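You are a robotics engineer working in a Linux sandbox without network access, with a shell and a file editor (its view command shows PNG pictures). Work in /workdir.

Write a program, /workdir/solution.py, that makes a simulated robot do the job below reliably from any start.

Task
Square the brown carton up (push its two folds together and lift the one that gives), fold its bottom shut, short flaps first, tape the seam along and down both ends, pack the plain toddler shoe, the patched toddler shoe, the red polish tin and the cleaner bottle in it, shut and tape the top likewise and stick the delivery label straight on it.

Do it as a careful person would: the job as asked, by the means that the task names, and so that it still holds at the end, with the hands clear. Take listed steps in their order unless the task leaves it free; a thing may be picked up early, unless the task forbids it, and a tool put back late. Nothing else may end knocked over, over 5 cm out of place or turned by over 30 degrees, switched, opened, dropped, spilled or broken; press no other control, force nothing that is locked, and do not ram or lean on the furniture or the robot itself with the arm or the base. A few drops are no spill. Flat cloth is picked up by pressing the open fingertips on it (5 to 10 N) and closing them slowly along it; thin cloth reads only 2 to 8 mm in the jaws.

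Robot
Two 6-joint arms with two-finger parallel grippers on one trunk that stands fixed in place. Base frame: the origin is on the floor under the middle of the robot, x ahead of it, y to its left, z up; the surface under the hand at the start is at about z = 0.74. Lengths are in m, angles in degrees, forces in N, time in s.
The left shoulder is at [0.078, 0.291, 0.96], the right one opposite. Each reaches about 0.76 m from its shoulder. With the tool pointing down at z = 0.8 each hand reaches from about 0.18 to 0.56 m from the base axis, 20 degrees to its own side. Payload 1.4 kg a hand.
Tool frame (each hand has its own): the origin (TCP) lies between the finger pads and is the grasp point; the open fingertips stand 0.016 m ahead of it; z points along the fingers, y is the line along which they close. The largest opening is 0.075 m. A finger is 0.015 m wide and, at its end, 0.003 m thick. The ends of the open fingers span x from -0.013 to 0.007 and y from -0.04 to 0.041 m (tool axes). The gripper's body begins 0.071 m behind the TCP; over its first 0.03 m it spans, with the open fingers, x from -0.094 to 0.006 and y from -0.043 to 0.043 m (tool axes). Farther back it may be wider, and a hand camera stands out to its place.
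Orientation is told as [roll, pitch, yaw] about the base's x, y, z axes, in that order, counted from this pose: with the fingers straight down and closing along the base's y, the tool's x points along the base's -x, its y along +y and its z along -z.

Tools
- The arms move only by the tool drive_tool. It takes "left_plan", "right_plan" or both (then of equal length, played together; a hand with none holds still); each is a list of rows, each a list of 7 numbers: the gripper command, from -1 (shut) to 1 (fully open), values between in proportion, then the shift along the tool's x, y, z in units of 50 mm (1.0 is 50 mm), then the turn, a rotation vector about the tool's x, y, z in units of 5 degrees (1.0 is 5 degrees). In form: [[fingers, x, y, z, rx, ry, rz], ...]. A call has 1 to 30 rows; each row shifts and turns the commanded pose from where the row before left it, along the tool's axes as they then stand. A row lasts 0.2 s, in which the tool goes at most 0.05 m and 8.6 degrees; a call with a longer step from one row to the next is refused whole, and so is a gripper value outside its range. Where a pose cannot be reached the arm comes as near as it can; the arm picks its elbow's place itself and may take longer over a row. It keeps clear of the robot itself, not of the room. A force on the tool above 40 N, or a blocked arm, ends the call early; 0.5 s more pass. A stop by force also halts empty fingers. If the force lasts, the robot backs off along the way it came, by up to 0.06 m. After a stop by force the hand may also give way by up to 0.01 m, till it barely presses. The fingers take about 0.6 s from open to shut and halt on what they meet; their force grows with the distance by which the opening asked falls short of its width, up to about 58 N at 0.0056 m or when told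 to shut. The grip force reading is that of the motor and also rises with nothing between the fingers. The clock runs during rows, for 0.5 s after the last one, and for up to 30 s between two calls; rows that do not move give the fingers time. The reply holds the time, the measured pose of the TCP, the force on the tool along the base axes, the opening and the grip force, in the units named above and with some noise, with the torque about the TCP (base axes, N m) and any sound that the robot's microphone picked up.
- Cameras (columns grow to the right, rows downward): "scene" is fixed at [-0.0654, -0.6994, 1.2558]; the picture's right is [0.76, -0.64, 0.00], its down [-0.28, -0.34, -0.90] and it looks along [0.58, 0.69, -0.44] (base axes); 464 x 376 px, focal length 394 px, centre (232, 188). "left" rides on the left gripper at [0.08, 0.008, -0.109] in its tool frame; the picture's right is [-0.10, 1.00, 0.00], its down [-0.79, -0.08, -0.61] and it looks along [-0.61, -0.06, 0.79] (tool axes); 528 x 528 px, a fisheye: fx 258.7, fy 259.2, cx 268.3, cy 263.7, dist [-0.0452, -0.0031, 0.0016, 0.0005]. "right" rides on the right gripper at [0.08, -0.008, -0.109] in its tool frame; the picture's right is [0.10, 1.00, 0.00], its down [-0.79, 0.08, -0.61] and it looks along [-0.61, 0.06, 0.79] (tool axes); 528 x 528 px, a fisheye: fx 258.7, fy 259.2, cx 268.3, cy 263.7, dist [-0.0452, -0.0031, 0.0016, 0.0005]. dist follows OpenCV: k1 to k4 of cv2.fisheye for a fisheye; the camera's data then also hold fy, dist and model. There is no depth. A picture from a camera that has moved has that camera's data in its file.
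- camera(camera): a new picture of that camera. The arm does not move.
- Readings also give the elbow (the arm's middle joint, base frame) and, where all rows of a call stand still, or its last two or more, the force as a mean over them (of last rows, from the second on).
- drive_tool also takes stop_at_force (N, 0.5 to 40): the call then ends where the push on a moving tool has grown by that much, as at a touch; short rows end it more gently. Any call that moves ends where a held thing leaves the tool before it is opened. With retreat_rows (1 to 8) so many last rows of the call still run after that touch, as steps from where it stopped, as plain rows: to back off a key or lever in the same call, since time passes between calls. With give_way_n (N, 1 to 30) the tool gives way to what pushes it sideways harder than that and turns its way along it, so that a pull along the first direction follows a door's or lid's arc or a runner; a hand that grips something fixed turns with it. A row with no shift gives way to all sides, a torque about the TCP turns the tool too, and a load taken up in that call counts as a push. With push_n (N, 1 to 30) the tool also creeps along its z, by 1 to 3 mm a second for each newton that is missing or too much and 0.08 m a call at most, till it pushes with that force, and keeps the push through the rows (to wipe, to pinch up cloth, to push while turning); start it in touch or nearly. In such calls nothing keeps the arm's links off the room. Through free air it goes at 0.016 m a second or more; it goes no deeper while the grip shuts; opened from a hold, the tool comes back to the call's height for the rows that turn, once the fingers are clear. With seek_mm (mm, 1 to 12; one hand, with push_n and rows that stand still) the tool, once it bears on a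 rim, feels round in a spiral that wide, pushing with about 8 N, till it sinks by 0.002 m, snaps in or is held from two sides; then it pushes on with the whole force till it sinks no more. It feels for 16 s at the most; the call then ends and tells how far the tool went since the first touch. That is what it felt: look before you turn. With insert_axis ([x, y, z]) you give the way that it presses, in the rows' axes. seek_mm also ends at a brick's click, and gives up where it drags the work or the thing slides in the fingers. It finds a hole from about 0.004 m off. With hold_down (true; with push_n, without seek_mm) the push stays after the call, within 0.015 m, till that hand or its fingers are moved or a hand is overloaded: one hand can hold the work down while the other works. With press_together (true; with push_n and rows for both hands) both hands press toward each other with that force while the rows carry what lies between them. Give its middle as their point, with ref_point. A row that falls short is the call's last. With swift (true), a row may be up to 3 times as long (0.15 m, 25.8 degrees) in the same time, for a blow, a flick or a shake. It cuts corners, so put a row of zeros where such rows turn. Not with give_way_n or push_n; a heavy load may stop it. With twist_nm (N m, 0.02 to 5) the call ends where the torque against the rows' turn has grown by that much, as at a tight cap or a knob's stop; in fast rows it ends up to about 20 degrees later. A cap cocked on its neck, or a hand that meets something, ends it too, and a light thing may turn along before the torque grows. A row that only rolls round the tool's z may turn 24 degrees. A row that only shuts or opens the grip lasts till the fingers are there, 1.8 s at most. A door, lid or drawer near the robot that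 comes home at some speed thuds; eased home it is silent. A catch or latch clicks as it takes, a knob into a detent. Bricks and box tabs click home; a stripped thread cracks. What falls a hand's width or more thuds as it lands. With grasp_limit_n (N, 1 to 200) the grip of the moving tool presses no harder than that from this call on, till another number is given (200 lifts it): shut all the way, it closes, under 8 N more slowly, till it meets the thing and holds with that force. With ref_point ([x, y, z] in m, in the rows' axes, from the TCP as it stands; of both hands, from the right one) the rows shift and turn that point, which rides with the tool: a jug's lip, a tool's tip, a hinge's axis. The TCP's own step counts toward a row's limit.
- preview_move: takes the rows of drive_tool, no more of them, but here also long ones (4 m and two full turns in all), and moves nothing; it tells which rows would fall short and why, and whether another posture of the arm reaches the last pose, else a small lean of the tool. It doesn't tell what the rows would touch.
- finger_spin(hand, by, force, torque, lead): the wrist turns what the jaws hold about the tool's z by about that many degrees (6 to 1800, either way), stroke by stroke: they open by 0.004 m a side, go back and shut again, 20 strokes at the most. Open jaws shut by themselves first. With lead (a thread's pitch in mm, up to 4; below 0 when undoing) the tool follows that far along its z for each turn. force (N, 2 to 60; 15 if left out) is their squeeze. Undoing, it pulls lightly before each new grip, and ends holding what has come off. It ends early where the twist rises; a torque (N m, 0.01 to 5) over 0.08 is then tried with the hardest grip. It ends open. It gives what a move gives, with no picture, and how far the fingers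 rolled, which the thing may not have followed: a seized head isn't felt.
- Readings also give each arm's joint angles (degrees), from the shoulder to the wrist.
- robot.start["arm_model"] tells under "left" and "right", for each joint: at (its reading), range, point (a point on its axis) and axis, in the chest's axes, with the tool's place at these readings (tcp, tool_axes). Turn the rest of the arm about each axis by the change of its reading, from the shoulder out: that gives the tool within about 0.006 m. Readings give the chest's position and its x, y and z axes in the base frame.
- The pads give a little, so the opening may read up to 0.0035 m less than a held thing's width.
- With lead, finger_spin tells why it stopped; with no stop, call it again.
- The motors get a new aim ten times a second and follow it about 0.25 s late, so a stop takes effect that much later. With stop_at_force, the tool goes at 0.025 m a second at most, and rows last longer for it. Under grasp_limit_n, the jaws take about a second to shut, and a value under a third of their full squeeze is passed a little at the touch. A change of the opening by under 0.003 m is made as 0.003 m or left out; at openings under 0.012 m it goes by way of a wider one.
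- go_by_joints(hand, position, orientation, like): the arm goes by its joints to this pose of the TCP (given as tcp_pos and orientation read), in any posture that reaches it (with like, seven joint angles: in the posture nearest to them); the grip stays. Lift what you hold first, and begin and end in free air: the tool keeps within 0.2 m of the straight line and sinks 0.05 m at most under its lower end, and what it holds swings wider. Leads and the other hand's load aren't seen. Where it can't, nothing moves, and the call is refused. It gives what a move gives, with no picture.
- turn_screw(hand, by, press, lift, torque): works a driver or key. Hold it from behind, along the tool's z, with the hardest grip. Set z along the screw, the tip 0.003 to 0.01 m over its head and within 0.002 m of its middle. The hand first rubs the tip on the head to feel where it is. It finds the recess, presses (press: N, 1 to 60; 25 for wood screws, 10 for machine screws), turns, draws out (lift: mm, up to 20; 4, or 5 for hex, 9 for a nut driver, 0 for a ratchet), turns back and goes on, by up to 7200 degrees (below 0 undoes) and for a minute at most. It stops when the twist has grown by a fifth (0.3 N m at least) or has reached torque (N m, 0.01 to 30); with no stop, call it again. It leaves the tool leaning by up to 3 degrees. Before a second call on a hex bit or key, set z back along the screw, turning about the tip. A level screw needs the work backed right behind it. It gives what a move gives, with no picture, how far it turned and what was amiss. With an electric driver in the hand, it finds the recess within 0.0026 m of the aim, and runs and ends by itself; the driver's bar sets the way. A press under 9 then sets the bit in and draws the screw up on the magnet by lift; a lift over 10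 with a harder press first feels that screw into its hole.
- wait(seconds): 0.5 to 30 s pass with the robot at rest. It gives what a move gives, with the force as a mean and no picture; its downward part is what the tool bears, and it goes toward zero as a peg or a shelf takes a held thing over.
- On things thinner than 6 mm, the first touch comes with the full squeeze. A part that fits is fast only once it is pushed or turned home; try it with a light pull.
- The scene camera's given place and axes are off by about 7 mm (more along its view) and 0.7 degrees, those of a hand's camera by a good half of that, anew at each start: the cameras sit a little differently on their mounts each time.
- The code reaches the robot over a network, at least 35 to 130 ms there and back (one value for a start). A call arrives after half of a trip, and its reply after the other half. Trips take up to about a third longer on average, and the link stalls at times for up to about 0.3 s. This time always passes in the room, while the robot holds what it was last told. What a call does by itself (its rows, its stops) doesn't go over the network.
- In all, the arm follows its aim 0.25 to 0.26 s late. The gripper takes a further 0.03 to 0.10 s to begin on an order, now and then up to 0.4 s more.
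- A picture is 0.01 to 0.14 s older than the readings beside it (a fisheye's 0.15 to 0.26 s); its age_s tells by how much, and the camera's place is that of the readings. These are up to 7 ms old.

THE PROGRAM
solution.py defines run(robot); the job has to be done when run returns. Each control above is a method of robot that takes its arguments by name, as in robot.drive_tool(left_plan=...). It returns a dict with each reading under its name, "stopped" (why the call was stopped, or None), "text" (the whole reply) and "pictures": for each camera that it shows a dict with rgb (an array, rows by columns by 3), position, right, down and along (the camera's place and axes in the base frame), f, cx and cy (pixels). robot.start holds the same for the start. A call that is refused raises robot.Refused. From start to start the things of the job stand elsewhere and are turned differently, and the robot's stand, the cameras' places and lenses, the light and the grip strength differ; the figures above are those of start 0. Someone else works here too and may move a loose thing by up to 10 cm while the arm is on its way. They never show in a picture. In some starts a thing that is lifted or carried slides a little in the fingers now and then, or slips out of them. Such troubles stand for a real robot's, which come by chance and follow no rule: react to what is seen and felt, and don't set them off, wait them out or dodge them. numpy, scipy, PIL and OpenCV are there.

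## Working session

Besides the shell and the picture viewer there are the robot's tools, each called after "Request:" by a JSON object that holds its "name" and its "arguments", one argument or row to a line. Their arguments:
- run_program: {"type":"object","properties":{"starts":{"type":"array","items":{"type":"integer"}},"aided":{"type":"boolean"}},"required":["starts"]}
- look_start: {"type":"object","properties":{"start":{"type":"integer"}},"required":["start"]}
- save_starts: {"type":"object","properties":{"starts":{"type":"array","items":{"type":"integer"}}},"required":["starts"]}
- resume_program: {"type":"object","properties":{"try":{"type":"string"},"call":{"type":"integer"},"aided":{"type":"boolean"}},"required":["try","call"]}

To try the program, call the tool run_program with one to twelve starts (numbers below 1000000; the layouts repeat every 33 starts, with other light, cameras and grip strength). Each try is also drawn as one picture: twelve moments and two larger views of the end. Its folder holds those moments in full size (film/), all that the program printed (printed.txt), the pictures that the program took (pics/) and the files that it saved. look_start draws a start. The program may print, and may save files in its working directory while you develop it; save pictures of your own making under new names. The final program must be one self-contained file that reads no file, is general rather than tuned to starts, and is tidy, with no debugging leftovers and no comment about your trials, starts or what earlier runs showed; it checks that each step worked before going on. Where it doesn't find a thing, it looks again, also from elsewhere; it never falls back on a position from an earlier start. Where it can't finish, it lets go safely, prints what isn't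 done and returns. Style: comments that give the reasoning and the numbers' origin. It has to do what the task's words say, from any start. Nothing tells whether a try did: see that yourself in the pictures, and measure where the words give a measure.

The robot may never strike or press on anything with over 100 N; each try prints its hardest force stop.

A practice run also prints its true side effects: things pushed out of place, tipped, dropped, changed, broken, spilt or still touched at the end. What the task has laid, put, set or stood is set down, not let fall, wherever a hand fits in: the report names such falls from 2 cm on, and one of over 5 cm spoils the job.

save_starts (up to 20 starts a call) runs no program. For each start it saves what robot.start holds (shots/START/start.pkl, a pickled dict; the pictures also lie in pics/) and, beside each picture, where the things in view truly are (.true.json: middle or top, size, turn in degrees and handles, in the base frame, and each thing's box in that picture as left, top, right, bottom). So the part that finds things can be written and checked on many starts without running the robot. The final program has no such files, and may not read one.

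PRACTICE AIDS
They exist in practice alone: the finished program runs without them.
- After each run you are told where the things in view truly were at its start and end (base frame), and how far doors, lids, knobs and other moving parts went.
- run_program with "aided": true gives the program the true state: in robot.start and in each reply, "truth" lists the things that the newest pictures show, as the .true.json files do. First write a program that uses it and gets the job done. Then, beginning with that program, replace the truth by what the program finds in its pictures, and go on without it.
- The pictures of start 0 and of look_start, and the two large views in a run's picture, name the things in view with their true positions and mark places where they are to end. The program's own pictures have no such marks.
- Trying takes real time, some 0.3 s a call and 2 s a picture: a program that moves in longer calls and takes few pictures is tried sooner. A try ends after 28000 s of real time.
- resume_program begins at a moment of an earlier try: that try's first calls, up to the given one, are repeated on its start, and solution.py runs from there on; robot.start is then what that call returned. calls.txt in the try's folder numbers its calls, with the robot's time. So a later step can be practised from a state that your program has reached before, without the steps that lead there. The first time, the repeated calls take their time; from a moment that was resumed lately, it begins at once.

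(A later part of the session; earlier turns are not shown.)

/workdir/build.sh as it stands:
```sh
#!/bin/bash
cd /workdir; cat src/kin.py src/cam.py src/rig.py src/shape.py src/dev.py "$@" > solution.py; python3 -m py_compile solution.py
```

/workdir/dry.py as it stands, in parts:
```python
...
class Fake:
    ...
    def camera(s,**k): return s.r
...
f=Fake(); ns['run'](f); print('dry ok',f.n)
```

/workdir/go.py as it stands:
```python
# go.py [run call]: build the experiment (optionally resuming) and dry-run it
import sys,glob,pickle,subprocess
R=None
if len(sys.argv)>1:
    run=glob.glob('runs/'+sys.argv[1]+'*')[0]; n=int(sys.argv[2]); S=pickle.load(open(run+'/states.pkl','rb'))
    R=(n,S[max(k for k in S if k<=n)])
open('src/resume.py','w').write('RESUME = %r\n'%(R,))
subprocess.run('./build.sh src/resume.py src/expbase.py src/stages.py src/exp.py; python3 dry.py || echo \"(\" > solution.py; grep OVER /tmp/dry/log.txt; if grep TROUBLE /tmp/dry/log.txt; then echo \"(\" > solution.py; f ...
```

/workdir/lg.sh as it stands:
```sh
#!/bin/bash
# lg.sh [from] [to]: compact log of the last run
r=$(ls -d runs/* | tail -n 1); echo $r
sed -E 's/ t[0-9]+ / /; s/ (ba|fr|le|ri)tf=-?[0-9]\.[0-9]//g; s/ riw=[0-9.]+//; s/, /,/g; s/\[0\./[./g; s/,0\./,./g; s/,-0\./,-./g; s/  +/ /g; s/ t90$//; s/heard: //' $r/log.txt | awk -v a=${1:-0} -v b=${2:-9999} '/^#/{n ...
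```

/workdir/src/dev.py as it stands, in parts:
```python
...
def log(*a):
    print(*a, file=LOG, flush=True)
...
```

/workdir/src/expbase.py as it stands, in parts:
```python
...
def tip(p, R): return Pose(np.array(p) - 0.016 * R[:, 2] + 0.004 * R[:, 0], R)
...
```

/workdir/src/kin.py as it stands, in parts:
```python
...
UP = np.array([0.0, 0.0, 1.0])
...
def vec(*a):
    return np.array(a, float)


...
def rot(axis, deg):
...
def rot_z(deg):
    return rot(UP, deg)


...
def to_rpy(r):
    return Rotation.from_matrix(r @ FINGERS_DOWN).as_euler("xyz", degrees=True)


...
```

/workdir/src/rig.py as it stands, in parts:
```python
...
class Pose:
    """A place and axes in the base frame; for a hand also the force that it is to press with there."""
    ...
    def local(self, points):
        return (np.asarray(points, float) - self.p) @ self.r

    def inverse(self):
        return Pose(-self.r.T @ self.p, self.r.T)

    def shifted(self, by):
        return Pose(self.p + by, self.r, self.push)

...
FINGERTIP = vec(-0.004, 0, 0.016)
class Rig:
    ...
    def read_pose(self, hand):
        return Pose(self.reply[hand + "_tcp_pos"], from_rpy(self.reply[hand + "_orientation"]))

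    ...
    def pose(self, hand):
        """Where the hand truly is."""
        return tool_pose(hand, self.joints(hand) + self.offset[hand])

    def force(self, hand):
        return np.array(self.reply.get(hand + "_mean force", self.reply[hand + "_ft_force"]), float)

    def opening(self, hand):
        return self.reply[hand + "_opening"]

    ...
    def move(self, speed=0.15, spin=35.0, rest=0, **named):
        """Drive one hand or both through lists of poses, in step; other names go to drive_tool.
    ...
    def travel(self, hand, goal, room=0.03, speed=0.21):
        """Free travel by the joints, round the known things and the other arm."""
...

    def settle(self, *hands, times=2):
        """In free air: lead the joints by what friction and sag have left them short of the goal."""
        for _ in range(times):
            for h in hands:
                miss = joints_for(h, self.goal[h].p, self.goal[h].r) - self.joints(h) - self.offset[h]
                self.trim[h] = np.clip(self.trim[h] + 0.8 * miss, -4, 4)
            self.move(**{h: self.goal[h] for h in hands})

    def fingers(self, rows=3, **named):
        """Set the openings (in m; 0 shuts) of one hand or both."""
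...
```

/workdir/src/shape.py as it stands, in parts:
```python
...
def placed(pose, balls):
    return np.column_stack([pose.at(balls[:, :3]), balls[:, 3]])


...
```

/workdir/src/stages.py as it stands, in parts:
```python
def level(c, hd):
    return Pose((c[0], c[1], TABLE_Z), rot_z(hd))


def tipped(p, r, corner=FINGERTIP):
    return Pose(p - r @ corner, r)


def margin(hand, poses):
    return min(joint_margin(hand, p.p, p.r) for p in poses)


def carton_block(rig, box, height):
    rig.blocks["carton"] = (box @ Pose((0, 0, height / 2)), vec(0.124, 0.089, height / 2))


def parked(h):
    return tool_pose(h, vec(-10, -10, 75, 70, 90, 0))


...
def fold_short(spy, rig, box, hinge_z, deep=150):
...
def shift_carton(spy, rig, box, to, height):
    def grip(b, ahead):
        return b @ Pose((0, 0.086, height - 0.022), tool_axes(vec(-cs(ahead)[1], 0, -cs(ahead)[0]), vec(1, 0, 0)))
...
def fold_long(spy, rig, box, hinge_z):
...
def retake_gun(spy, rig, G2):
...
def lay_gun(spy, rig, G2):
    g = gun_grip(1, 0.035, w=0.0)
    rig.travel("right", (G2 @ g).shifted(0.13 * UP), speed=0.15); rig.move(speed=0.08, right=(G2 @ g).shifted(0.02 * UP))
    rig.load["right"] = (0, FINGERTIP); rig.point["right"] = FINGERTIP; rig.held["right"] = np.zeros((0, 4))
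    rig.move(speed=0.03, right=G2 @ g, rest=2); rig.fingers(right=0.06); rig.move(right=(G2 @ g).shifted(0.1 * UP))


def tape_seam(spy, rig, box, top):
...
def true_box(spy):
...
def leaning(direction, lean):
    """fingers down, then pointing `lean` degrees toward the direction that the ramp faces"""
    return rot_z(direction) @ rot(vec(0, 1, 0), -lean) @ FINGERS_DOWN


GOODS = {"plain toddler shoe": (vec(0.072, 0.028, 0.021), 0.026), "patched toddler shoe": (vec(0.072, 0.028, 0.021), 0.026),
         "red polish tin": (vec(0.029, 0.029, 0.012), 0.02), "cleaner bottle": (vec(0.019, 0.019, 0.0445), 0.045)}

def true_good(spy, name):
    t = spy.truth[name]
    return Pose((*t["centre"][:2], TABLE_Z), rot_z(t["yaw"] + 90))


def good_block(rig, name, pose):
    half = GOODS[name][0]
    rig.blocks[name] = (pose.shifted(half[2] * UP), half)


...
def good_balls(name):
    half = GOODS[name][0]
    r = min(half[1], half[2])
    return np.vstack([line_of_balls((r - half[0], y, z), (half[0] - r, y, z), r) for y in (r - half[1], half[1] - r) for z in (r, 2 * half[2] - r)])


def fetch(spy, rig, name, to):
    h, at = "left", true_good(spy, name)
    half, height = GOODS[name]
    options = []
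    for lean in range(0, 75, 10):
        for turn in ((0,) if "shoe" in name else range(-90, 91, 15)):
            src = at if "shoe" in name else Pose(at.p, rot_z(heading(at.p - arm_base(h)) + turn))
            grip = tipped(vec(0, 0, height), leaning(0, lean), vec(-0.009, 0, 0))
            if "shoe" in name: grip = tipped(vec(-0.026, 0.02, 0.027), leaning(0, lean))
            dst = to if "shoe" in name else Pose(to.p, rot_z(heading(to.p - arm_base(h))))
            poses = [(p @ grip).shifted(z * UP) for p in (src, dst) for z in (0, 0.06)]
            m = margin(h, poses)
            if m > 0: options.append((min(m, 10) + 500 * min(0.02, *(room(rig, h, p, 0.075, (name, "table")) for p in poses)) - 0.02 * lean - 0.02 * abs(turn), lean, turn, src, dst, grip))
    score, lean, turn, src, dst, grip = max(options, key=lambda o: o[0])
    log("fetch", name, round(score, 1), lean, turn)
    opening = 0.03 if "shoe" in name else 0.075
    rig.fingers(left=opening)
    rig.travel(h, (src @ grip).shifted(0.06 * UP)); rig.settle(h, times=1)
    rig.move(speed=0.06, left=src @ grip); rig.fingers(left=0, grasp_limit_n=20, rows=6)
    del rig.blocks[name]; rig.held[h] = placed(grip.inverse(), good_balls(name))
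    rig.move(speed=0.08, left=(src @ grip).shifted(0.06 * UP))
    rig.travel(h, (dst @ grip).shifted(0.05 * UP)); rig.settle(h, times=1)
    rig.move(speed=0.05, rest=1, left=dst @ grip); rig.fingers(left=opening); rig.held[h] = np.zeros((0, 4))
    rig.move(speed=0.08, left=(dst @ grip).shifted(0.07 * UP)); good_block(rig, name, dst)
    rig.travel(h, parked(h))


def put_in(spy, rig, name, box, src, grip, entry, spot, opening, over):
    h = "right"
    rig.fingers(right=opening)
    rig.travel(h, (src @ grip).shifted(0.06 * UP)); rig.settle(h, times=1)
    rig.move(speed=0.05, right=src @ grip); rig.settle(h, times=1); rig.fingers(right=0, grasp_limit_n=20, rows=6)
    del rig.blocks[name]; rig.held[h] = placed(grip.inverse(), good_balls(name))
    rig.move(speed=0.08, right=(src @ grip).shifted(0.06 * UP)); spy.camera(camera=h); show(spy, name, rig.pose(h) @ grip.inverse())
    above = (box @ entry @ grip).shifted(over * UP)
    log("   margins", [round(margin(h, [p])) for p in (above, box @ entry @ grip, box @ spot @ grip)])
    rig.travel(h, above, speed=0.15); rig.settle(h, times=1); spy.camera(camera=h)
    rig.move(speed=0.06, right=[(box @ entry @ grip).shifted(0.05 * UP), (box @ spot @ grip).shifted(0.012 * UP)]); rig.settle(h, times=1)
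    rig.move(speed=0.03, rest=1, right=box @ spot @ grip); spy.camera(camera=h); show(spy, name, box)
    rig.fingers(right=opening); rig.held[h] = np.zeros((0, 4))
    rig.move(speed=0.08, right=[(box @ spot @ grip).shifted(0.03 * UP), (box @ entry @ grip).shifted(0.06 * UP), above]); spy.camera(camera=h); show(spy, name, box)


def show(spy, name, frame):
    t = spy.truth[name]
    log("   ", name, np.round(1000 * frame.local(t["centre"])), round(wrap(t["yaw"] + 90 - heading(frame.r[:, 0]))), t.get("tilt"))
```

```bash
cd /workdir
python3 - <<'E'
s=open('src/stages.py').read()
a=s.index("def put_in"); b=s.index("def show")
s=s[:a]+'''def put_in(spy, rig, name, box, src, grip, way, opening):
    """way: poses of the hand in the box frame, from above the flaps down to the floor"""
    h = "right"
    rig.fingers(right=0.075 if "shoe" not in name else 0.03)
    out = -(src @ grip).r[:, 2] * 0.03 + 0.03 * UP
    rig.travel(h, (src @ grip).shifted(out)); rig.settle(h, times=1)
    rig.move(speed=0.05, right=src @ grip); rig.fingers(right=0, grasp_limit_n=20, rows=6)
    del rig.blocks[name]; rig.held[h] = placed(grip.inverse(), good_balls(name))
    rig.move(speed=0.08, right=(src @ grip).shifted(0.06 * UP)); spy.camera(camera=h); show(spy, name, rig.pose(h) @ grip.inverse())
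    way = [box @ p for p in way]
    log("   margins", [round(margin(h, [p])) for p in way])
    rig.travel(h, way[0], speed=0.15); rig.settle(h, times=1); spy.camera(camera=h)
    rig.move(speed=0.06, right=way[1:-1])
    rig.move(speed=0.03, rest=1, right=way[-1]); spy.camera(camera=h); show(spy, name, box)
    rig.fingers(right=opening); rig.held[h] = np.zeros((0, 4))
    rig.move(speed=0.08, right=[way[-1].shifted(-0.025 * way[-1].r[:, 2]), *way[1::-1]]); spy.camera(camera=h); show(spy, name, box)


'''+s[b:]
s=s.replace("tipped(vec(-0.026, 0.02, 0.027), leaning(0, lean))","tipped(vec(-0.03, 0.017, 0.028), leaning(0, lean))")
open('src/stages.py','w').write(s)
E
cat > src/exp.py <<'E'
def exp(spy, rig):
    spy.verbose = False; spy.expect = ((0.406, -0.293), 99)
    box = level((0.406, -0.293), 99); carton_block(rig, box, 0.205)
    for n in GOODS: good_block(rig, n, true_good(spy, n))
    rig.blocks["feeder"] = (Pose((0.58,0.185,0.777)), vec(0.07,0.055,0.04))
    rig.travel("right", parked("right"))
    stage = level((0.42, -0.06), 10); X = vec(1, 0, 0)
    def look(n):
        if "Fake" in type(spy.robot).__name__: return stage
        spy.camera(camera="left"); show(spy, n, stage); return true_good(spy, n)
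    def P(s, f, z, tilt, r): return tipped(vec(s, f, z), rot(X, -tilt) @ r)
    n = "plain toddler shoe"; fetch(spy, rig, n, stage); r = leaning(7, 0)
    put_in(spy, rig, n, box, look(n), P(-0.03, -0.019, 0.026, 28, r), [P(-0.01, -0.04, 0.25, 28, r), P(-0.01, -0.05, 0.08, 28, r), P(-0.004, -0.06, 0.042, 28, r), P(0.002, -0.068, 0.034, 28, r)], 0.016)
    rig.travel("right", parked("right"))
    n = "patched toddler shoe"; fetch(spy, rig, n, stage); r = leaning(0, 0)
    put_in(spy, rig, n, box, look(n), P(-0.03, -0.017, 0.028, 0, r), [P(-0.01, 0.0, 0.255, 8, r), P(-0.01, 0.01, 0.08, 4, r), P(-0.004, 0.02, 0.045, 2, r), P(0.002, 0.028, 0.036, 1, r)], 0.02)
    rig.travel("right", parked("right"))
    n = "red polish tin"; fetch(spy, rig, n, stage); src = Pose(look(n).p, rot_z(0)); r = leaning(180, 35)
    put_in(spy, rig, n, box, src, P(0.003, 0, 0.008, 0, leaning(0, 35)), [P(-0.068, 0, 0.235, 7, r), P(-0.068, 0, 0.08, 7, r), P(-0.072, -0.002, 0.03, 7, r), P(-0.075, -0.002, 0.019, 7, r)], 0.068)
    rig.travel("right", parked("right"))
    n = "cleaner bottle"; fetch(spy, rig, n, stage); src = Pose(look(n).p, rot_z(20)); r = leaning(180, 0)
    put_in(spy, rig, n, box, src, P(-0.006, 0, 0.048, 0, leaning(0, 0)), [P(0.004, -0.01, 0.275, 14, r), P(0.004, 0, 0.13, 4, r), P(0.004, 0, 0.07, 0, r), P(0.004, 0, 0.057, 0, r)], 0.052)
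    rig.travel("right", parked("right"))
    spy.verbose = True; spy.camera(camera="scene")
    a = rig.aim["right"].shifted(vec(0.005, 0, 0))
    if "Fake" not in type(spy.robot).__name__:
        r = spy.go_by_joints(hand="right", position=a.p.tolist(), orientation=to_rpy(a.r).tolist()); log(a.p, r["right_tcp_pos"], r["clock"], r["text"][-300:])
E
python3 go.py 058 220;  grep "margins" /tmp/dry/log.txt | cut -c1-200
```

```text
dry ok 101
   margins [18, 18, 19, 20]
   margins [14, 25, 26, 27]
   margins [25, 37, 38, 39]
   margins [16, 36, 42, 42]
```

Request:
{"name": "resume_program", "arguments": {
  "try": "runs/058_start0",
  "call": 220,
  "aided": true
}}

```text
start 0: the program ran to its end; ended at 743 s after 123 calls; force stops 0; side effects: none; picture: runs/062_start0/film.png
truly, at the start (base frame, m): plain toddler shoe middle [0.385, 0.166, 0.761], turned -88.0 degrees; brown carton inside top [0.426, -0.129, 0.828], turned -95.0 degrees; patched toddler shoe middle [0.385, 0.074, 0.761], turned -91.0 degrees; red polish tin middle [0.431, 0.267, 0.752], turned 167.0 degrees; cleaner bottle middle [0.687, 0.007, 0.784], turned 69.0 degrees; delivery label middle [0.565, 0.185, 0.815], turned -90.0 degrees; brown carton left bottom flap middle [0.384, -0.089, 0.749], turned to 0.0 degrees (shut 90.0, open 0.0); brown carton front bottom flap middle [0.377, -0.124, 0.742], turned to 0.0 degrees (shut 90.0, open 0.0); brown carton left wall middle [0.479, -0.098, 0.749], turned to 2.0 degrees (shut 90.0, open 0.0); brown carton back bottom flap middle [0.361, -0.293, 0.752], turned to 0.0 degrees (shut 90.0, open 0.0); brown carton right bottom flap middle [0.362, -0.328, 0.745], turned to -0.0 degrees (shut 90.0, open 0.0); label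 feeder middle [0.591, 0.185, 0.777], turned -90.0 degrees; brown carton back wall middle [0.459, -0.302, 0.752], turned to 178.0 degrees (shut 90.0, open 0.0); brown carton left top flap middle [0.573, -0.107, 0.749], turned to 0.0 degrees (shut 90.0, open 0.0); brown carton right wall middle [0.456, -0.337, 0.745], turned to 2.0 degrees (shut 90.0, open 0.0); brown carton front top flap middle [0.574, -0.142, 0.742], turned to 0.0 degrees (shut 90.0, open 0.0)
truly, at the end (base frame, m): brown carton middle [0.497, -0.278, 0.797], turned -80.0 degrees; plain toddler shoe middle [0.461, -0.256, 0.768], turned 10.0 degrees; brown carton inside top [0.411, -0.292, 0.748], turned -80.0 degrees; red polish tin middle [0.427, -0.35, 0.76], turned 46.0 degrees; cleaner bottle middle [0.415, -0.285, 0.788], turned -49.0 degrees; delivery label middle [0.565, 0.185, 0.815], turned -90.0 degrees; brown carton back top flap middle [0.326, -0.3, 0.897], turned to 1.0 degrees (shut 90.0, open 0.0); brown carton right top flap middle [0.431, -0.409, 0.893], turned to 0.0 degrees (shut 90.0, open 0.0); brown carton front top flap middle [0.496, -0.278, 0.896], turned to 1.3 degrees (shut 90.0, open 0.0); brown carton left top flap middle [0.391, -0.169, 0.893], turned to 1.2 degrees (shut 90.0, open 0.0); brown carton back wall middle [0.325, -0.3, 0.798], turned to 87.9 degrees (shut 90.0, open 0.0); brown carton right wall middle [0.431, -0.409, 0.798], turned to 92.1 degrees (shut 90.0, open 0.0); brown carton left wall middle [0.391, -0.169, 0.798], turned to 92.1 degrees (shut 90.0, open 0.0); brown carton right bottom flap middle [0.425, -0.366, 0.746], turned to 89.8 degrees (shut 90.0, open 0.0); brown carton back bottom flap middle [0.367, -0.293, 0.742], turned to 89.8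 degrees (shut 90.0, open 0.0); brown carton front bottom flap middle [0.454, -0.285, 0.742], turned to 90.1 degrees (shut 90.0, open 0.0)
truly, parts that move: brown carton left bottom flap turns from 90 (shut) to 0 (open) degrees: 0 at the start, 0 to 89.8 on the way, 89.8 at the end; brown carton front bottom flap turns from 90 (shut) to 0 (open) degrees: 0 at the start, 0 to 90.1 on the way, 90.1 at the end; brown carton left wall turns from 90 (shut) to 0 (open) degrees: 2 at the start, 2 to 92.1 on the way, 92.1 at the end; brown carton back bottom flap turns from 90 (shut) to 0 (open) degrees: 0 at the start, 0 to 89.8 on the way, 89.8 at the end; brown carton right bottom flap turns from 90 (shut) to 0 (open) degrees: -0 at the start, -0 to 89.8 on the way, 89.8 at the end; brown carton back wall turns from 90 (shut) to 0 (open) degrees: 178 at the start, 87.9 to 178 on the way, 87.9 at the end; brown carton left top flap turns from 90 (shut) to 0 (open) degrees: 0 at the start, 0 to 1.2 on the way, 1.2 at the end; brown carton right wall turns from 90 (shut) to 0 (open) degrees: 2 at the start, 2 to 92.1 on the way, 92.1 at the end
```

```bash
cd /workdir && W=150 ./lg.sh | grep -vE "F\[-?[0-6],-?[0-6],-?[0-6]\] o[0-9]+ e\[-?[0-7],-?[0-7],-?[0-7]\] $" | grep -v " cam "
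```

```text
runs/062_start0
fetch plain toddler shoe 20.0 0 0
 plain toddler shoe [ 5. -9. 21.] -3 0
#238 R[.393,-.076,.785] F[-6,-2,6] o30 e[-7,-2,11] 
 plain toddler shoe [ 5. -0. 16.] -1 9
 margins [18,18,19,20]
#246 R[.474,-.283,.794] F[-4,-1,7] o3 e[-3,-4,0] 
 plain toddler shoe [ 28. -59. 28.] 1 2
 plain toddler shoe [ 28. -60. 28.] 1 0
fetch patched toddler shoe 20.0 0 0
#257 L[.357,.089,.84] F[0,-1,-1] o0 e[-1,-1,-5] stopped in row 4 (left hand): the held thing left the tool; the commanded pose is now the measured one
#259 L[.39,-.052,.836] F[-7,6,0] o0 e[-2,-1,0] 
 patched toddler shoe [-15. 150. 21.] -5 0
#266 R[.354,.079,.846] F[-6,-7,-1] o30 e[4,4,1] 
#267 R[.348,.074,.843] F[6,7,1] o30 e[1,2,-2] 
 patched toddler shoe [ 9. 4. 29.] -1 24
 margins [14,25,26,27]
 patched toddler shoe [34. 37. 39.] -1 22
 patched toddler shoe [34. 45. 28.] 6 0
fetch red polish tin 19.6 20 0
 red polish tin [ 7. 4. 12.] -153 0
 red polish tin [-2. 4. 10.] -142 0
 margins [25,37,38,39]
 red polish tin [-59. -11. 24.] 38 7
 red polish tin [-60. -12. 20.] 37 0
fetch cleaner bottle 18.8 60 0
 cleaner bottle [ 7. 4. 44.] 132 0
 cleaner bottle [ 3. -0. 47.] 122 0
 margins [16,36,42,42]
 cleaner bottle [ 6. -9. 60.] -58 1
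 cleaner bottle [ 6. -10. 48.] -58 0
#343 babf=89.8 frbf=90.1 lew=92.1 ribf=89.8 C[.497,-.278,.797] y-80
[ 0.377 -0.3504 1.184 ] [.3757,-.3497,1.1831] 742.6 ce: [-1.2,.2,.5]
right_ft_torque: [.04,.05,.05]
right_opening: 0.052
right_grasp_force: 0.1
right_joint angles: [-9.8,-9.2,.0,74.0,68.2,88.8,1.6]
right_elbow: [.038,-.2959,1.2209]
chest position: [-0.0001,.0,.96]
chest axes: [[1.0,.0,.0],[.0,1.0,.0],[.0,.0,1.0]]
```

```bash
cd /workdir && W=150 ./lg.sh 253 257; cp src/exp.py exp_pack.py; cat > src/exp.py <<'E'
def exp(spy, rig):
    spy.verbose = False; h = "left"
    fake = "Fake" in type(spy.robot).__name__
    for n, side in (("plain toddler shoe", 1), ("patched toddler shoe", -1), ("patched toddler shoe", 1)):
        for x, z, tilt in ((-0.036, 0.018, 0), (-0.044, 0.018, 0), (-0.04, 0.018, 15), (-0.04, 0.022, 25)):
            at = true_good(spy, n)
            grip = tipped(vec(x, side * (0.019 + tilt * 0.0001), z), rot(vec(1,0,0), side * tilt) @ leaning(0, 0))
            G = at @ grip; out = -0.05 * G.r[:, 2]
            if margin(h, [G, G.shifted(out)]) < 0: log("skip"); continue
            rig.fingers(left=0.028); rig.travel(h, G.shifted(out)); rig.settle(h, times=1)
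            rig.move(speed=0.05, rest=1, left=G); miss = at.local(rig.pose(h).at(FINGERTIP)) - at.local(G.at(FINGERTIP)); f = rig.force(h)
            if not fake: spy.camera(camera=h)
            log(n[:3], side, x, z, tilt, "miss", np.round(1000 * miss), np.round(f)); show(spy, n, at)
            rig.fingers(left=0, grasp_limit_n=35, rows=6)
            rig.move(speed=0.08, rest=2, left=G.shifted(0.04 * UP)); log("   open", rig.opening(h))
            if not fake: spy.camera(camera=h)
            show(spy, n, rig.pose(h) @ grip.inverse())
            rig.move(speed=0.05, rest=1, left=G.shifted(0.001 * UP)); rig.fingers(left=0.02); rig.move(speed=0.08, left=G.shifted(out))
            if not fake: spy.camera(camera=h)
            show(spy, n, at)
E
python3 go.py 058 220;  grep -c "skip" /tmp/dry/log.txt
```

```text
runs/062_start0
#253 L[.358,.091,.845] F[-4,3,0] o30 e[0,1,0] 
#254 L[.358,.09,.845] F[1,-1,2] o30 e[1,0,0] 
#255 L[.356,.091,.787] F[2,-1,0] o30 e[-1,1,2] 
#256 L[.356,.09,.786] F[0,0,2] o3 e[-2,1,1] 
#257 L[.357,.089,.84] F[0,-1,-1] o0 e[-1,-1,-5] stopped in row 4 (left hand): the held thing left the tool; the commanded pose is now the measured one
dry ok 108
0
```

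Request:
{"name": "resume_program", "arguments": {
  "try": "runs/058_start0",
  "call": 220,
  "aided": true
}}

```text
start 0: the program ran to its end; ended at 679 s after 144 calls; force stops 2, the hardest at 40 N; side effects: none; picture: runs/063_start0/film.png
truly, at the start (base frame, m): plain toddler shoe middle [0.385, 0.166, 0.761], turned -88.0 degrees; brown carton inside top [0.426, -0.129, 0.828], turned -95.0 degrees; patched toddler shoe middle [0.385, 0.074, 0.761], turned -91.0 degrees; red polish tin middle [0.431, 0.267, 0.752], turned 167.0 degrees; cleaner bottle middle [0.687, 0.007, 0.784], turned 69.0 degrees; delivery label middle [0.565, 0.185, 0.815], turned -90.0 degrees; brown carton left bottom flap middle [0.384, -0.089, 0.749], turned to 0.0 degrees (shut 90.0, open 0.0); brown carton front bottom flap middle [0.377, -0.124, 0.742], turned to 0.0 degrees (shut 90.0, open 0.0); brown carton left wall middle [0.479, -0.098, 0.749], turned to 2.0 degrees (shut 90.0, open 0.0); brown carton back bottom flap middle [0.361, -0.293, 0.752], turned to 0.0 degrees (shut 90.0, open 0.0); brown carton right bottom flap middle [0.362, -0.328, 0.745], turned to -0.0 degrees (shut 90.0, open 0.0); label feeder middle [0.591, 0.185, 0.777], turned -90.0 degrees; brown carton back wall middle [0.459, -0.302, 0.752], turned to 178.0 degrees (shut 90.0, open 0.0); brown carton left top flap middle [0.573, -0.107, 0.749], turned to 0.0 degrees (shut 90.0, open 0.0); brown carton right wall middle [0.456, -0.337, 0.745], turned to 2.0 degrees (shut 90.0, open 0.0); brown carton front top flap middle [0.574, -0.142, 0.742], turned to 0.0 degrees (shut 90.0, open 0.0)
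truly, at the end (base frame, m): brown carton middle [0.492, -0.28, 0.797], turned -81.0 degrees; plain toddler shoe middle [0.38, 0.182, 0.761], turned -87.0 degrees; brown carton inside top [0.406, -0.293, 0.748], turned -81.0 degrees; patched toddler shoe middle [0.404, 0.09, 0.761], turned -88.0 degrees; red polish tin middle [0.431, 0.267, 0.752], turned 167.0 degrees; cleaner bottle middle [0.687, 0.007, 0.784], turned 69.0 degrees; delivery label middle [0.565, 0.185, 0.815], turned -90.0 degrees; brown carton left wall middle [0.387, -0.169, 0.798], turned to 92.1 degrees (shut 90.0, open 0.0); label feeder middle [0.591, 0.185, 0.777], turned -90.0 degrees; brown carton left top flap middle [0.388, -0.17, 0.893], turned to 1.2 degrees (shut 90.0, open 0.0); brown carton back top flap middle [0.321, -0.3, 0.897], turned to 1.0 degrees (shut 90.0, open 0.0); brown carton right top flap middle [0.425, -0.41, 0.893], turned to 0.0 degrees (shut 90.0, open 0.0); brown carton left bottom flap middle [0.392, -0.212, 0.746], turned to 89.8 degrees (shut 90.0, open 0.0); brown carton front top flap middle [0.491, -0.28, 0.896], turned to 1.4 degrees (shut 90.0, open 0.0); brown carton back bottom flap middle [0.362, -0.293, 0.742], turned to 89.8 degrees (shut 90.0, open 0.0); brown carton front bottom flap middle [0.449, -0.286, 0.742], turned to 90.1 degrees (shut 90.0, open 0.0)
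truly, parts that move: brown carton left bottom flap turns from 90 (shut) to 0 (open) degrees: 0 at the start, 0 to 89.8 on the way, 89.8 at the end; brown carton front bottom flap turns from 90 (shut) to 0 (open) degrees: 0 at the start, 0 to 90.1 on the way, 90.1 at the end; brown carton left wall turns from 90 (shut) to 0 (open) degrees: 2 at the start, 2 to 92.1 on the way, 92.1 at the end; brown carton back bottom flap turns from 90 (shut) to 0 (open) degrees: 0 at the start, 0 to 89.8 on the way, 89.8 at the end; brown carton right bottom flap turns from 90 (shut) to 0 (open) degrees: -0 at the start, -0 to -0 on the way, -0 at the end; brown carton back wall turns from 90 (shut) to 0 (open) degrees: 178 at the start, 87.9 to 178 on the way, 87.9 at the end; brown carton left top flap turns from 90 (shut) to 0 (open) degrees: 0 at the start, 0 to 1.2 on the way, 1.2 at the end; brown carton right wall turns from 90 (shut) to 0 (open) degrees: 2 at the start, 2 to 92.1 on the way, 92.1 at the end
```

```bash
cd /workdir && W=150 ./lg.sh | grep -vE "^#" | sed 's/p[a-z]* toddler shoe//' | tr '\n' ' ' | sed -E 's/(pla|pat) /\n\1 /g'; ./lg.sh | grep stopped
```

```text
runs/063_start0 
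pla 1 -0.036 0.018 0 miss [-2. 0. 1.] [1. 0. 2.]   [ 0. 0. 21.] 0 0  open 0.0047   [ 6. 5. 25.] 5 12   [ 5. -0. 21.] 4 0 
pla 1 -0.044 0.018 0 miss [ 1. -1. 2.] [ 0. -0. 2.]   [ 0. 0. 21.] 0 0  open 0.004   [-1. 1. 25.] 0 14   [-0. -2. 21.] -2 0 
pla 1 -0.04 0.018 15 miss [-0. -1. 3.] [-1. -0. 6.]   [ 0. 0. 21.] 0 1  open 0.0041   [ 2. 4. 19.] 2 2   [ 5. 6. 21.] 1 0 
pla 1 -0.04 0.022 25 miss [-2. -1. 2.] [-1. -1. 3.]   [ 1. -0. 21.] 0 0  open 0.0   [ -8. 10. -17.] 7 0   [-14. 13. 21.] -2 0 
pat -1 -0.036 0.018 0 miss [ 1. -2. 4.] [-0. 0. 7.]   [ 0. 0. 21.] 0 0  open 0.0041   [ 5. -2. 21.] -6 12   [ 7. -2. 21.] -5 0 
pat -1 -0.044 0.018 0 miss [-0. -1. 3.] [-3. 3. 0.]   [ 0. 0. 21.] 0 0  open 0.0036   [-1. 2. 21.] 0 12   [-0. 3. 21.] 1 0 
pat -1 -0.04 0.018 15 miss [. 0. 4.] [-1. 1. 6.]   [ 1. 0. 21.] 0 1  open 0.0041   [ 0. -1. 19.] -2 0   [ 2. 0. 21.] -3 0 
pat -1 -0.04 0.022 25 miss [-1. -0. 4.] [-1. 1. 5.]   [ 0. 0. 21.] 0 1  open 0.0032   [ 1. 1. 19.] 1 4   [-1. -2. 21.] 1 0 
pat 1 -0.036 0.018 0 miss [-1. 1. 1.] [-2. 0. 4.]   [ 0. 0. 21.] 0 0  open 0.0041   [ 5. 6. 24.] 7 9   [ 4. 5. 21.] 6 0 
pat 1 -0.044 0.018 0 miss [-0. -1. 3.] [ 1. -1. 1.]   [ 0. 0. 21.] 0 0  open 0.0032   [ 2. 2. 21.] 1 10   [ 1. -1. 21.] -1 0 
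pat 1 -0.04 0.018 15 miss [-3. -1. 1.] [-1. -1. 4.]   [ 0. 0. 21.] 0 0  open 0.0041   [ 5. 5. 20.] 2 4   [ 3. 6. 21.] 2 0 
pat 1 -0.04 0.022 25 miss [-2. -1. 4.] [-1. -1. 2.]   [ 0. 0. 21.] 0 0  open 0.0036   [ 3. 7. 18.] 3 9   [ 2. 8. 21.] 2 0 #263 L[.354,.18,.815] F[1,0,-1] o0 e[0,0,-2] stopped in row 5 (left hand): the held thing left the tool; the commanded pose is now the measured one 
#266 L[.348,.19,.786] F[0,0,1] o20 e[-7,10,8] stops so far: 1,the hardest at 40 N stopped in row 1 (left hand): the force on the tool passed its limit at 40 N (the readin
#298 L[.355,.06,.777] F[2,-1,0] o4 e[1,-1,-1] stops so far: 2,the hardest at 40 N stopped in row 2 (left hand): the force on the tool passed its limit at 40 N (the readin
```

```bash
cd /workdir
cat > src/exp.py <<'E'
def exp(spy, rig):
    fake = "Fake" in type(spy.robot).__name__
    rig.fingers(left=0.03, right=0.03, grasp_limit_n=200, rows=1)
    box = level((0.411, -0.289), 100); W = level((0.42, -0.17), 125); spy.expect = ((0.42, -0.17), 125)
    shift_carton(spy, rig, box, W, 0.207)
    rig.travel("right", parked("right"))
    box = true_box(spy)
    fold_short(spy, rig, box, 0.118)
    spy.camera(camera="right")
    box = true_box(spy)
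    fold_long(spy, rig, box, 0.122)
    box = true_box(spy)
E
python3 go.py 062 342;  grep -v "^#" /tmp/dry/log.txt
```

```text
dry ok 32
shift 0 12.830036438691195
skew {'left': 0, 'right': 30}
   angles [27, 29]
   angles [98, 97]
   angles [147, 142]
   angles [158, 153]
long margins {'left': [28, 33, 34], 'right': [39, 39, 41]} [0.098, 0.014, 0.017]
   tips [array([ 38., -18., -16.]), array([-34.,  23.,  -2.])]
```

Request:
{"name": "resume_program", "arguments": {
  "try": "runs/062_start0",
  "call": 342,
  "aided": true
}}

```text
start 0: the program ran to its end; ended at 826 s after 38 calls; force stops 0; side effects: parcel front top is still touched; parcel back top is still touched; picture: runs/064_start0/film.png
truly, at the start (base frame, m): plain toddler shoe middle [0.385, 0.166, 0.761], turned -88.0 degrees; brown carton inside top [0.426, -0.129, 0.828], turned -95.0 degrees; patched toddler shoe middle [0.385, 0.074, 0.761], turned -91.0 degrees; red polish tin middle [0.431, 0.267, 0.752], turned 167.0 degrees; cleaner bottle middle [0.687, 0.007, 0.784], turned 69.0 degrees; delivery label middle [0.565, 0.185, 0.815], turned -90.0 degrees; brown carton left bottom flap middle [0.384, -0.089, 0.749], turned to 0.0 degrees (shut 90.0, open 0.0); brown carton front bottom flap middle [0.377, -0.124, 0.742], turned to 0.0 degrees (shut 90.0, open 0.0); brown carton left wall middle [0.479, -0.098, 0.749], turned to 2.0 degrees (shut 90.0, open 0.0); brown carton back bottom flap middle [0.361, -0.293, 0.752], turned to 0.0 degrees (shut 90.0, open 0.0); brown carton right bottom flap middle [0.362, -0.328, 0.745], turned to -0.0 degrees (shut 90.0, open 0.0); label feeder middle [0.591, 0.185, 0.777], turned -90.0 degrees; brown carton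 back wall middle [0.459, -0.302, 0.752], turned to 178.0 degrees (shut 90.0, open 0.0); brown carton left top flap middle [0.573, -0.107, 0.749], turned to 0.0 degrees (shut 90.0, open 0.0); brown carton right wall middle [0.456, -0.337, 0.745], turned to 2.0 degrees (shut 90.0, open 0.0); brown carton front top flap middle [0.574, -0.142, 0.742], turned to 0.0 degrees (shut 90.0, open 0.0)
truly, at the end (base frame, m): brown carton middle [0.5, -0.119, 0.797], turned -44.0 degrees; brown carton inside top [0.439, -0.181, 0.748], turned -44.0 degrees; patched toddler shoe middle [0.402, 0.002, 0.761], turned -48.0 degrees; cleaner bottle middle [0.517, -0.058, 0.759], turned 72.0 degrees; delivery label middle [0.565, 0.185, 0.815], turned -90.0 degrees; brown carton front top flap middle [0.472, -0.148, 0.87], turned to 67.3 degrees (shut 90.0, open 0.0); brown carton left top flap middle [0.382, -0.126, 0.848], turned to 91.9 degrees (shut 90.0, open 0.0); brown carton back top flap middle [0.404, -0.213, 0.871], turned to 65.8 degrees (shut 90.0, open 0.0); brown carton right top flap middle [0.495, -0.235, 0.85], turned to 88.8 degrees (shut 90.0, open 0.0); brown carton left wall middle [0.351, -0.095, 0.797], turned to 90.8 degrees (shut 90.0, open 0.0); brown carton right wall middle [0.525, -0.266, 0.797], turned to 90.8 degrees (shut 90.0, open 0.0); brown carton back wall middle [0.377, -0.242, 0.797], turned to 89.2 degrees (shut 90.0, open 0.0); brown carton front bottom flap middle [0.47, -0.15, 0.742], turned to 90.0 degrees (shut 90.0, open 0.0); red tape gun middle [0.451, -0.549, 0.769], turned 35.0 degrees; label feeder middle [0.591, 0.185, 0.777], turned -90.0 degrees; carton leaflet middle [0.859, -0.2, 0.873], turned -90.0 degrees
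truly, parts that move: brown carton left bottom flap turns from 90 (shut) to 0 (open) degrees: 0 at the start, 0 to 89.8 on the way, 89.7 at the end; brown carton front bottom flap turns from 90 (shut) to 0 (open) degrees: 0 at the start, 0 to 90.1 on the way, 90 at the end; brown carton left wall turns from 90 (shut) to 0 (open) degrees: 2 at the start, 2 to 92.1 on the way, 90.8 at the end; brown carton back bottom flap turns from 90 (shut) to 0 (open) degrees: 0 at the start, 0 to 89.9 on the way, 89.9 at the end; brown carton right bottom flap turns from 90 (shut) to 0 (open) degrees: -0 at the start, -0 to 89.8 on the way, 89.7 at the end; brown carton back wall turns from 90 (shut) to 0 (open) degrees: 178 at the start, 87.9 to 178 on the way, 89.2 at the end; brown carton left top flap turns from 90 (shut) to 0 (open) degrees: 0 at the start, 0 to 151 on the way, 91.9 at the end; brown carton right wall turns from 90 (shut) to 0 (open) degrees: 2 at the start, 2 to 92.1 on the way, 90.8 at the end
```

```bash
cd /workdir && W=220 ./lg.sh | sed -E 's/ (babf|frbf|lebf|ribf)=[0-9.]+//g'
```

```text
runs/064_start0
#343 L[.37,.379,1.163] F[0,0,-2] o30 e[3,23,-19] R[.37,-.35,1.183] F[0,1,-1] o30 e[-2,1,-1] lew=92.1 C[.497,-.278,.797] y-80
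shift 0 12.830036438691195
#344 R[.369,-.35,1.183] F[2,0,4] o50 e[-3,1,-1] lew=92.1 C[.497,-.278,.797] y-80
#345 R[.332,-.301,.979] F[1,0,2] o50 e[-5,1,2] lew=92.1 C[.497,-.278,.797] y-80
#346 R[.331,-.302,.928] F[1,0,2] o50 e[-6,0,1] lew=92.1 C[.497,-.278,.797] y-80
#347 R[.336,-.301,.926] F[-3,0,0] o50 e[-6,1,-1] lew=92.1 C[.497,-.278,.797] y-80
#348 R[.336,-.301,.926] F[1,-1,2] o3 e[-7,1,0] lew=92.1 C[.504,-.275,.797] y-80
#349 R[.362,-.213,.931] F[-3,-3,-2] o3 e[-2,-1,0] lew=92.1 C[.507,-.125,.799] y-56 t89
#350 R[.361,-.213,.931] F[1,0,-2] o3 e[0,0,-1] lew=92.1 C[.505,-.123,.799] y-55 t89
#351 R[.36,-.213,.928] F[1,-2,1] o3 e[-2,0,1] lew=92.1 C[.505,-.123,.799] y-55
#352 R[.36,-.212,.928] F[-2,0,0] o40 e[-2,1,1] lew=92.1 C[.505,-.123,.797] y-55
#353 R[.36,-.213,.978] F[0,1,-3] o40 e[-2,0,1] lew=92.1 C[.505,-.123,.797] y-55
#354 R[.368,-.348,1.184] F[2,0,4] o40 e[-4,2,0] C[.505,-.123,.797] y-55
#355 cam scene C[.505,-.123,.797] y-55
box [ 0.432 -0.17 ] 125.0 92.1
skew {'left': 0,'right': 30}
#356 L[.37,.379,1.163] F[2,0,3] o0 e[3,23,-18] R[.368,-.348,1.184] F[2,0,3] o0 e[-4,3,0] C[.505,-.123,.797] y-55
#357 L[.334,-.016,.948] F[0,1,1] o0 e[1,14,3] lew=92.1 C[.505,-.123,.797] y-55
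#358 R[.533,-.315,.948] F[0,2,1] o0 e[-3,-1,1] lew=92.1 C[.505,-.123,.797] y-55
#359 L[.332,-.022,.939] F[-2,6,-1] o0 e[1,11,2] R[.535,-.314,.947] F[-4,1,-1] o0 e[-2,-2,1] lew=92.1 C[.505,-.123,.797] y-55
#360 L[.368,-.076,.922] F[-3,3,4] o0 e[-2,16,8] R[.502,-.26,.932] F[1,-2,2] o0 e[7,-9,3] letf=23 lew=92.1 ritf=17.3 C[.505,-.123,.797] y-55
 angles [11,16]
#361 L[.392,-.094,.868] F[-2,3,7] o0 e[4,17,13] R[.484,-.222,.876] F[3,-1,4] o0 e[3,3,5] letf=96.8 lew=92.1 ritf=83.5 C[.505,-.123,.797] y-55
 angles [106,93]
#362 L[.389,-.1,.83] F[-2,2,3] o0 e[11,-5,12] R[.491,-.227,.841] F[-2,2,4] o0 e[-5,8,5] letf=140.2 lew=92.1 ritf=123 C[.505,-.123,.797] y-55
 angles [144,131]
#363 L[.385,-.096,.824] F[1,-1,3] o0 e[12,-8,12] R[.493,-.232,.833] F[2,1,2] o0 e[-8,8,3] letf=148 lew=92.1 ritf=134.8 C[.505,-.123,.797] y-55
 angles [153,141]
#364 L[.385,-.095,.823] F[-1,1,2] o0 e[13,-9,12] R[.494,-.235,.83] F[2,1,2] o0 e[-9,7,2] letf=149.1 lew=92.1 ritf=139.8 C[.505,-.123,.797] y-55
 angles [154,146]
#365 L[.384,-.094,.822] F[1,1,1] o0 e[12,-8,11] R[.494,-.235,.83] F[1,1,1] o0 e[-9,7,2] letf=151 lew=92.1 ritf=139.8 C[.505,-.123,.797] y-55
#366 L[.352,-.049,.973] F[-1,3,-1] o0 e[1,12,0] R[.515,-.284,.984] F[-4,2,-2] o0 e[-4,-1,0] letf=92 lew=92.1 ritf=85 C[.505,-.123,.797] y-55
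#367 cam right letf=92 lew=92.1 ritf=85 C[.505,-.123,.797] y-55
#368 cam scene letf=92 lew=92.1 ritf=85 C[.505,-.123,.797] y-55
box [ 0.432 -0.17 ] 125.0 92.1
long margins {'left': [26,31,33],'right': [39,39,39]} [.098,.014,.017]
#369 L[.54,-.088,.954] F[-2,1,2] o0 e[1,13,9] letf=92 lew=92.1 ritf=85 C[.505,-.123,.797] y-55
#370 R[.324,-.242,.944] F[1,0,2] o0 e[-2,1,0] letf=92 lew=92.1 ritf=85 C[.505,-.123,.797] y-55
#371 L[.529,-.096,.949] F[6,-4,0] o0 e[0,13,4] R[.333,-.233,.943] F[-4,0,-2] o0 e[-4,1,-1] letf=92 lew=92.1 ritf=85 C[.505,-.123,.797] y-55
#372 L[.528,-.107,.949] F[-5,4,0] o0 e[1,11,10] R[.336,-.234,.944] F[-2,0,-2] o0 e[-3,2,0] letf=92 lew=92.1 ritf=85 C[.505,-.123,.797] y-55
#373 L[.485,-.123,.945] F[7,1,0] o0 e[20,17,16] R[.377,-.211,.936] F[-7,-4,1] o0 e[-19,-7,-4] batf=17.2 frtf=15 letf=92 lew=91.3 ritf=85.6 C[.506,-.111,.798] y-52
#374 L[.436,-.13,.888] F[1,1,5] o0 e[14,1,26] R[.421,-.203,.884] F[-2,3,8] o0 e[-14,11,6] batf=76.7 frtf=79.4 letf=92 lew=90.8 ritf=89.3 C[.504,-.108,.798] y-51
 tips [array([ 23.,-24., 6.]),array([-19., 26., 3.])]
#375 R[.431,-.22,.883] F[-7,3,4] o0 e[-15,11,6] batf=77.7 frtf=79.5 letf=92 lew=90.8 ritf=89.3 C[.508,-.118,.798] y-48
#376 L[.45,-.13,.893] F[-1,2,4] o0 e[10,5,18] batf=77.6 frtf=70.9 letf=92 lew=90.8 ritf=88.9 C[.508,-.118,.798] y-48
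#377 L[.432,-.143,.891] F[6,-1,1] o63 e[17,10,17] batf=79.1 frtf=57.7 letf=91.9 lew=90.8 ritf=89 C[.5,-.119,.798] y-44
#378 L[.425,-.133,.881] F[6,-2,9] o63 e[33,-10,36] batf=79.2 frtf=67.1 letf=91.9 lew=90.8 ritf=89 C[.5,-.119,.797] y-44
#379 R[.455,-.239,.91] F[-5,0,0] o0 e[-2,2,1] batf=65.8 frtf=67.3 letf=91.9 lew=90.8 ritf=88.8 C[.5,-.119,.797] y-44
#380 cam scene batf=65.8 frtf=67.3 letf=91.9 lew=90.8 ritf=88.8 C[.5,-.119,.797] y-44
box [ 0.438 -0.18 ] 136.0 90.8
```

```bash
cd /workdir
python3 - <<'E'
s=open('src/rig.py').read()
s=s.replace('''    def settle(self''','''    def anchor(self, hand):
        """In free air: make the controller's aim known again. Rows only tell steps, and a stop moves the aim."""
        read = self.read_pose(hand)
        self.reply = self.robot.go_by_joints(hand=hand, position=read.p.tolist(), orientation=to_rpy(read.r).tolist())
        self.aim[hand], self.goal[hand] = read, self.pose(hand)

    def settle(self''')
open('src/rig.py','w').write(s)
E
cat dry.py | head -40
cat > src/exp.py <<'E'
def exp(spy, rig):
    fake = "Fake" in type(spy.robot).__name__
    rig.fingers(left=0.03, right=0.03, grasp_limit_n=200, rows=1)
    if not fake: rig.anchor("left"); rig.anchor("right")
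    box = level((0.411, -0.289), 100); W = level((0.41, -0.175), 120); spy.expect = ((0.42, -0.17), 122)
    shift_carton(spy, rig, box, W, 0.207)
    rig.travel("right", parked("right"))
    box = true_box(spy)
    fold_short(spy, rig, box, 0.118)
    box = true_box(spy)
    fold_long(spy, rig, box, 0.122)
    spy.expect = ((0.43, -0.17), 130)
    box = true_box(spy)
    G2 = Pose((0.385, -0.61, 0.769), rot_z(35))
    t = spy.truth.get("red tape gun"); log(t)
    retake_gun(spy, rig, G2)
    tape_seam(spy, rig, box, 0.124)
    lay_gun(spy, rig, G2); rig.travel("right", parked("right"))
    spy.camera(camera="scene"); spy.camera(camera="right")
E
python3 go.py 062 342;  grep -v "^#" /tmp/dry/log.txt | cut -c1-200 | tail -25
```

```text
# dry-run against an ideal kinematic robot (checks reach and row limits only)
import pickle,sys,os,numpy as np,copy,glob
src=open('/workdir/solution.py').read()
start=pickle.load(open('/workdir/shots/0/start.pkl','rb'))
import json
start['truth']=sum([ (lambda j: j if isinstance(j,list) else j.get('things',[]))(json.load(open(f))) for f in glob.glob('/workdir/shots/0/**/*.true.json',recursive=True)],[])
os.makedirs('/tmp/dry',exist_ok=True); os.chdir('/tmp/dry')
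ns={}; exec(compile(src,'/workdir/solution.py','exec'),ns); K=type('K',(),{k:staticmethod(v) if callable(v) and not isinstance(v,type) else v for k,v in ns.items() if not k.startswith('__')})
class Fake:
    class Refused(Exception): pass
    def __init__(s): s.start=start; s.r=dict(start); s.r['text']=''; s.r['stopped']=None; s.P={h:K.Pose(start[h+'_tcp_pos'],K.from_rpy(start[h+'_orientation'])) for h in K.HANDS}; s.n=0
    def camera(s,**k): return s.r
    def wait(s,**k): return s.r
    def drive_tool(s,**k):
        s.r=dict(s.r); s.n+=1
        for h in K.HANDS:
            for row in k.get(h+'_plan',[]):
                row=np.array(row); assert np.linalg.norm(row[1:4])<=1 and np.linalg.norm(row[4:])<=8.6/5,row
                s.P[h]=s.P[h]@K.Pose(row[1:4]*0.05,K.Rotation.from_rotvec(np.radians(row[4:]*5)).as_matrix()); s.r[h+'_opening']=(row[0]+1)*0.0375
            s.r[h+'_tcp_pos']=s.P[h].p; s.r[h+'_orientation']=K.to_rpy(s.P[h].r); s.r[h+'_joint angles']=np.insert(K.joints_for(h,s.P[h].p,s.P[h].r),2,0)
        return s.r
if ns.get('RESUME'):
    st=ns['unflat'](pickle.loads(ns['RESUME'][1]))
    for h in K.HANDS: start[h+'_tcp_pos']=st['aim'][h].p; start[h+'_orientation']=K.to_rpy(st['aim'][h].r)
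    start['truth']=list(st.get('_truth',{}).values())
f=Fake(); ns['run'](f); print('dry ok',f.n)
dry ok 78
    [ -0.136  -0.02  102.   ] roller [-69.  17.  -5.]
    [ -0.136  -0.015 102.   ] roller [-88.  10.  -5.]
    [ -0.136  -0.01  102.   ] roller [-88.  10.  -0.]
    [ -0.136  -0.005 102.   ] roller [-88.  10.   5.]
    [ -0.136   0.    102.   ] roller [-88.  10.  10.]
    [ -0.136   0.005 102.   ] roller [-88.  10.  15.]
    [ -0.136   0.01  102.   ] roller [-88.  10.  20.]
    [ -0.136   0.015 102.   ] roller [-88.  10.  25.]
    [ -0.136   0.02  102.   ] roller [-88.  10.  30.]
    [ -0.136   0.025 102.   ] roller [-88.  10.  35.]
    [ -0.136   0.03  102.   ] roller [-88.  10.  40.]
    [-0.033  0.038 92.   ] roller [-11.  15.  25.]
side margin 33.61625366298883
    [ 0.159  0.025 50.   ] roller [176.   5.   9.]
   gap 0.073
    [ 0.169  0.009 45.   ] roller [178.   3.  -3.]
    [ 0.176 -0.011 35.   ] roller [129.  26.  13.]
    [ 0.176 -0.031 35.   ] roller [129.  26.  -7.]
    [ 0.176 -0.061 35.   ] roller [129.  27. -37.]
   gap 0.114
    [ 0.176 -0.061 42.   ] roller [131.  19. -39.]
    [ 0.176 -0.061 48.   ] roller [127.  19. -42.]
    [ 0.176 -0.061 54.   ] roller [125.  17. -46.]
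    [ 0.213 -0.056 50.   ] roller [206.  -1. -50.]
   gap 0.093
```

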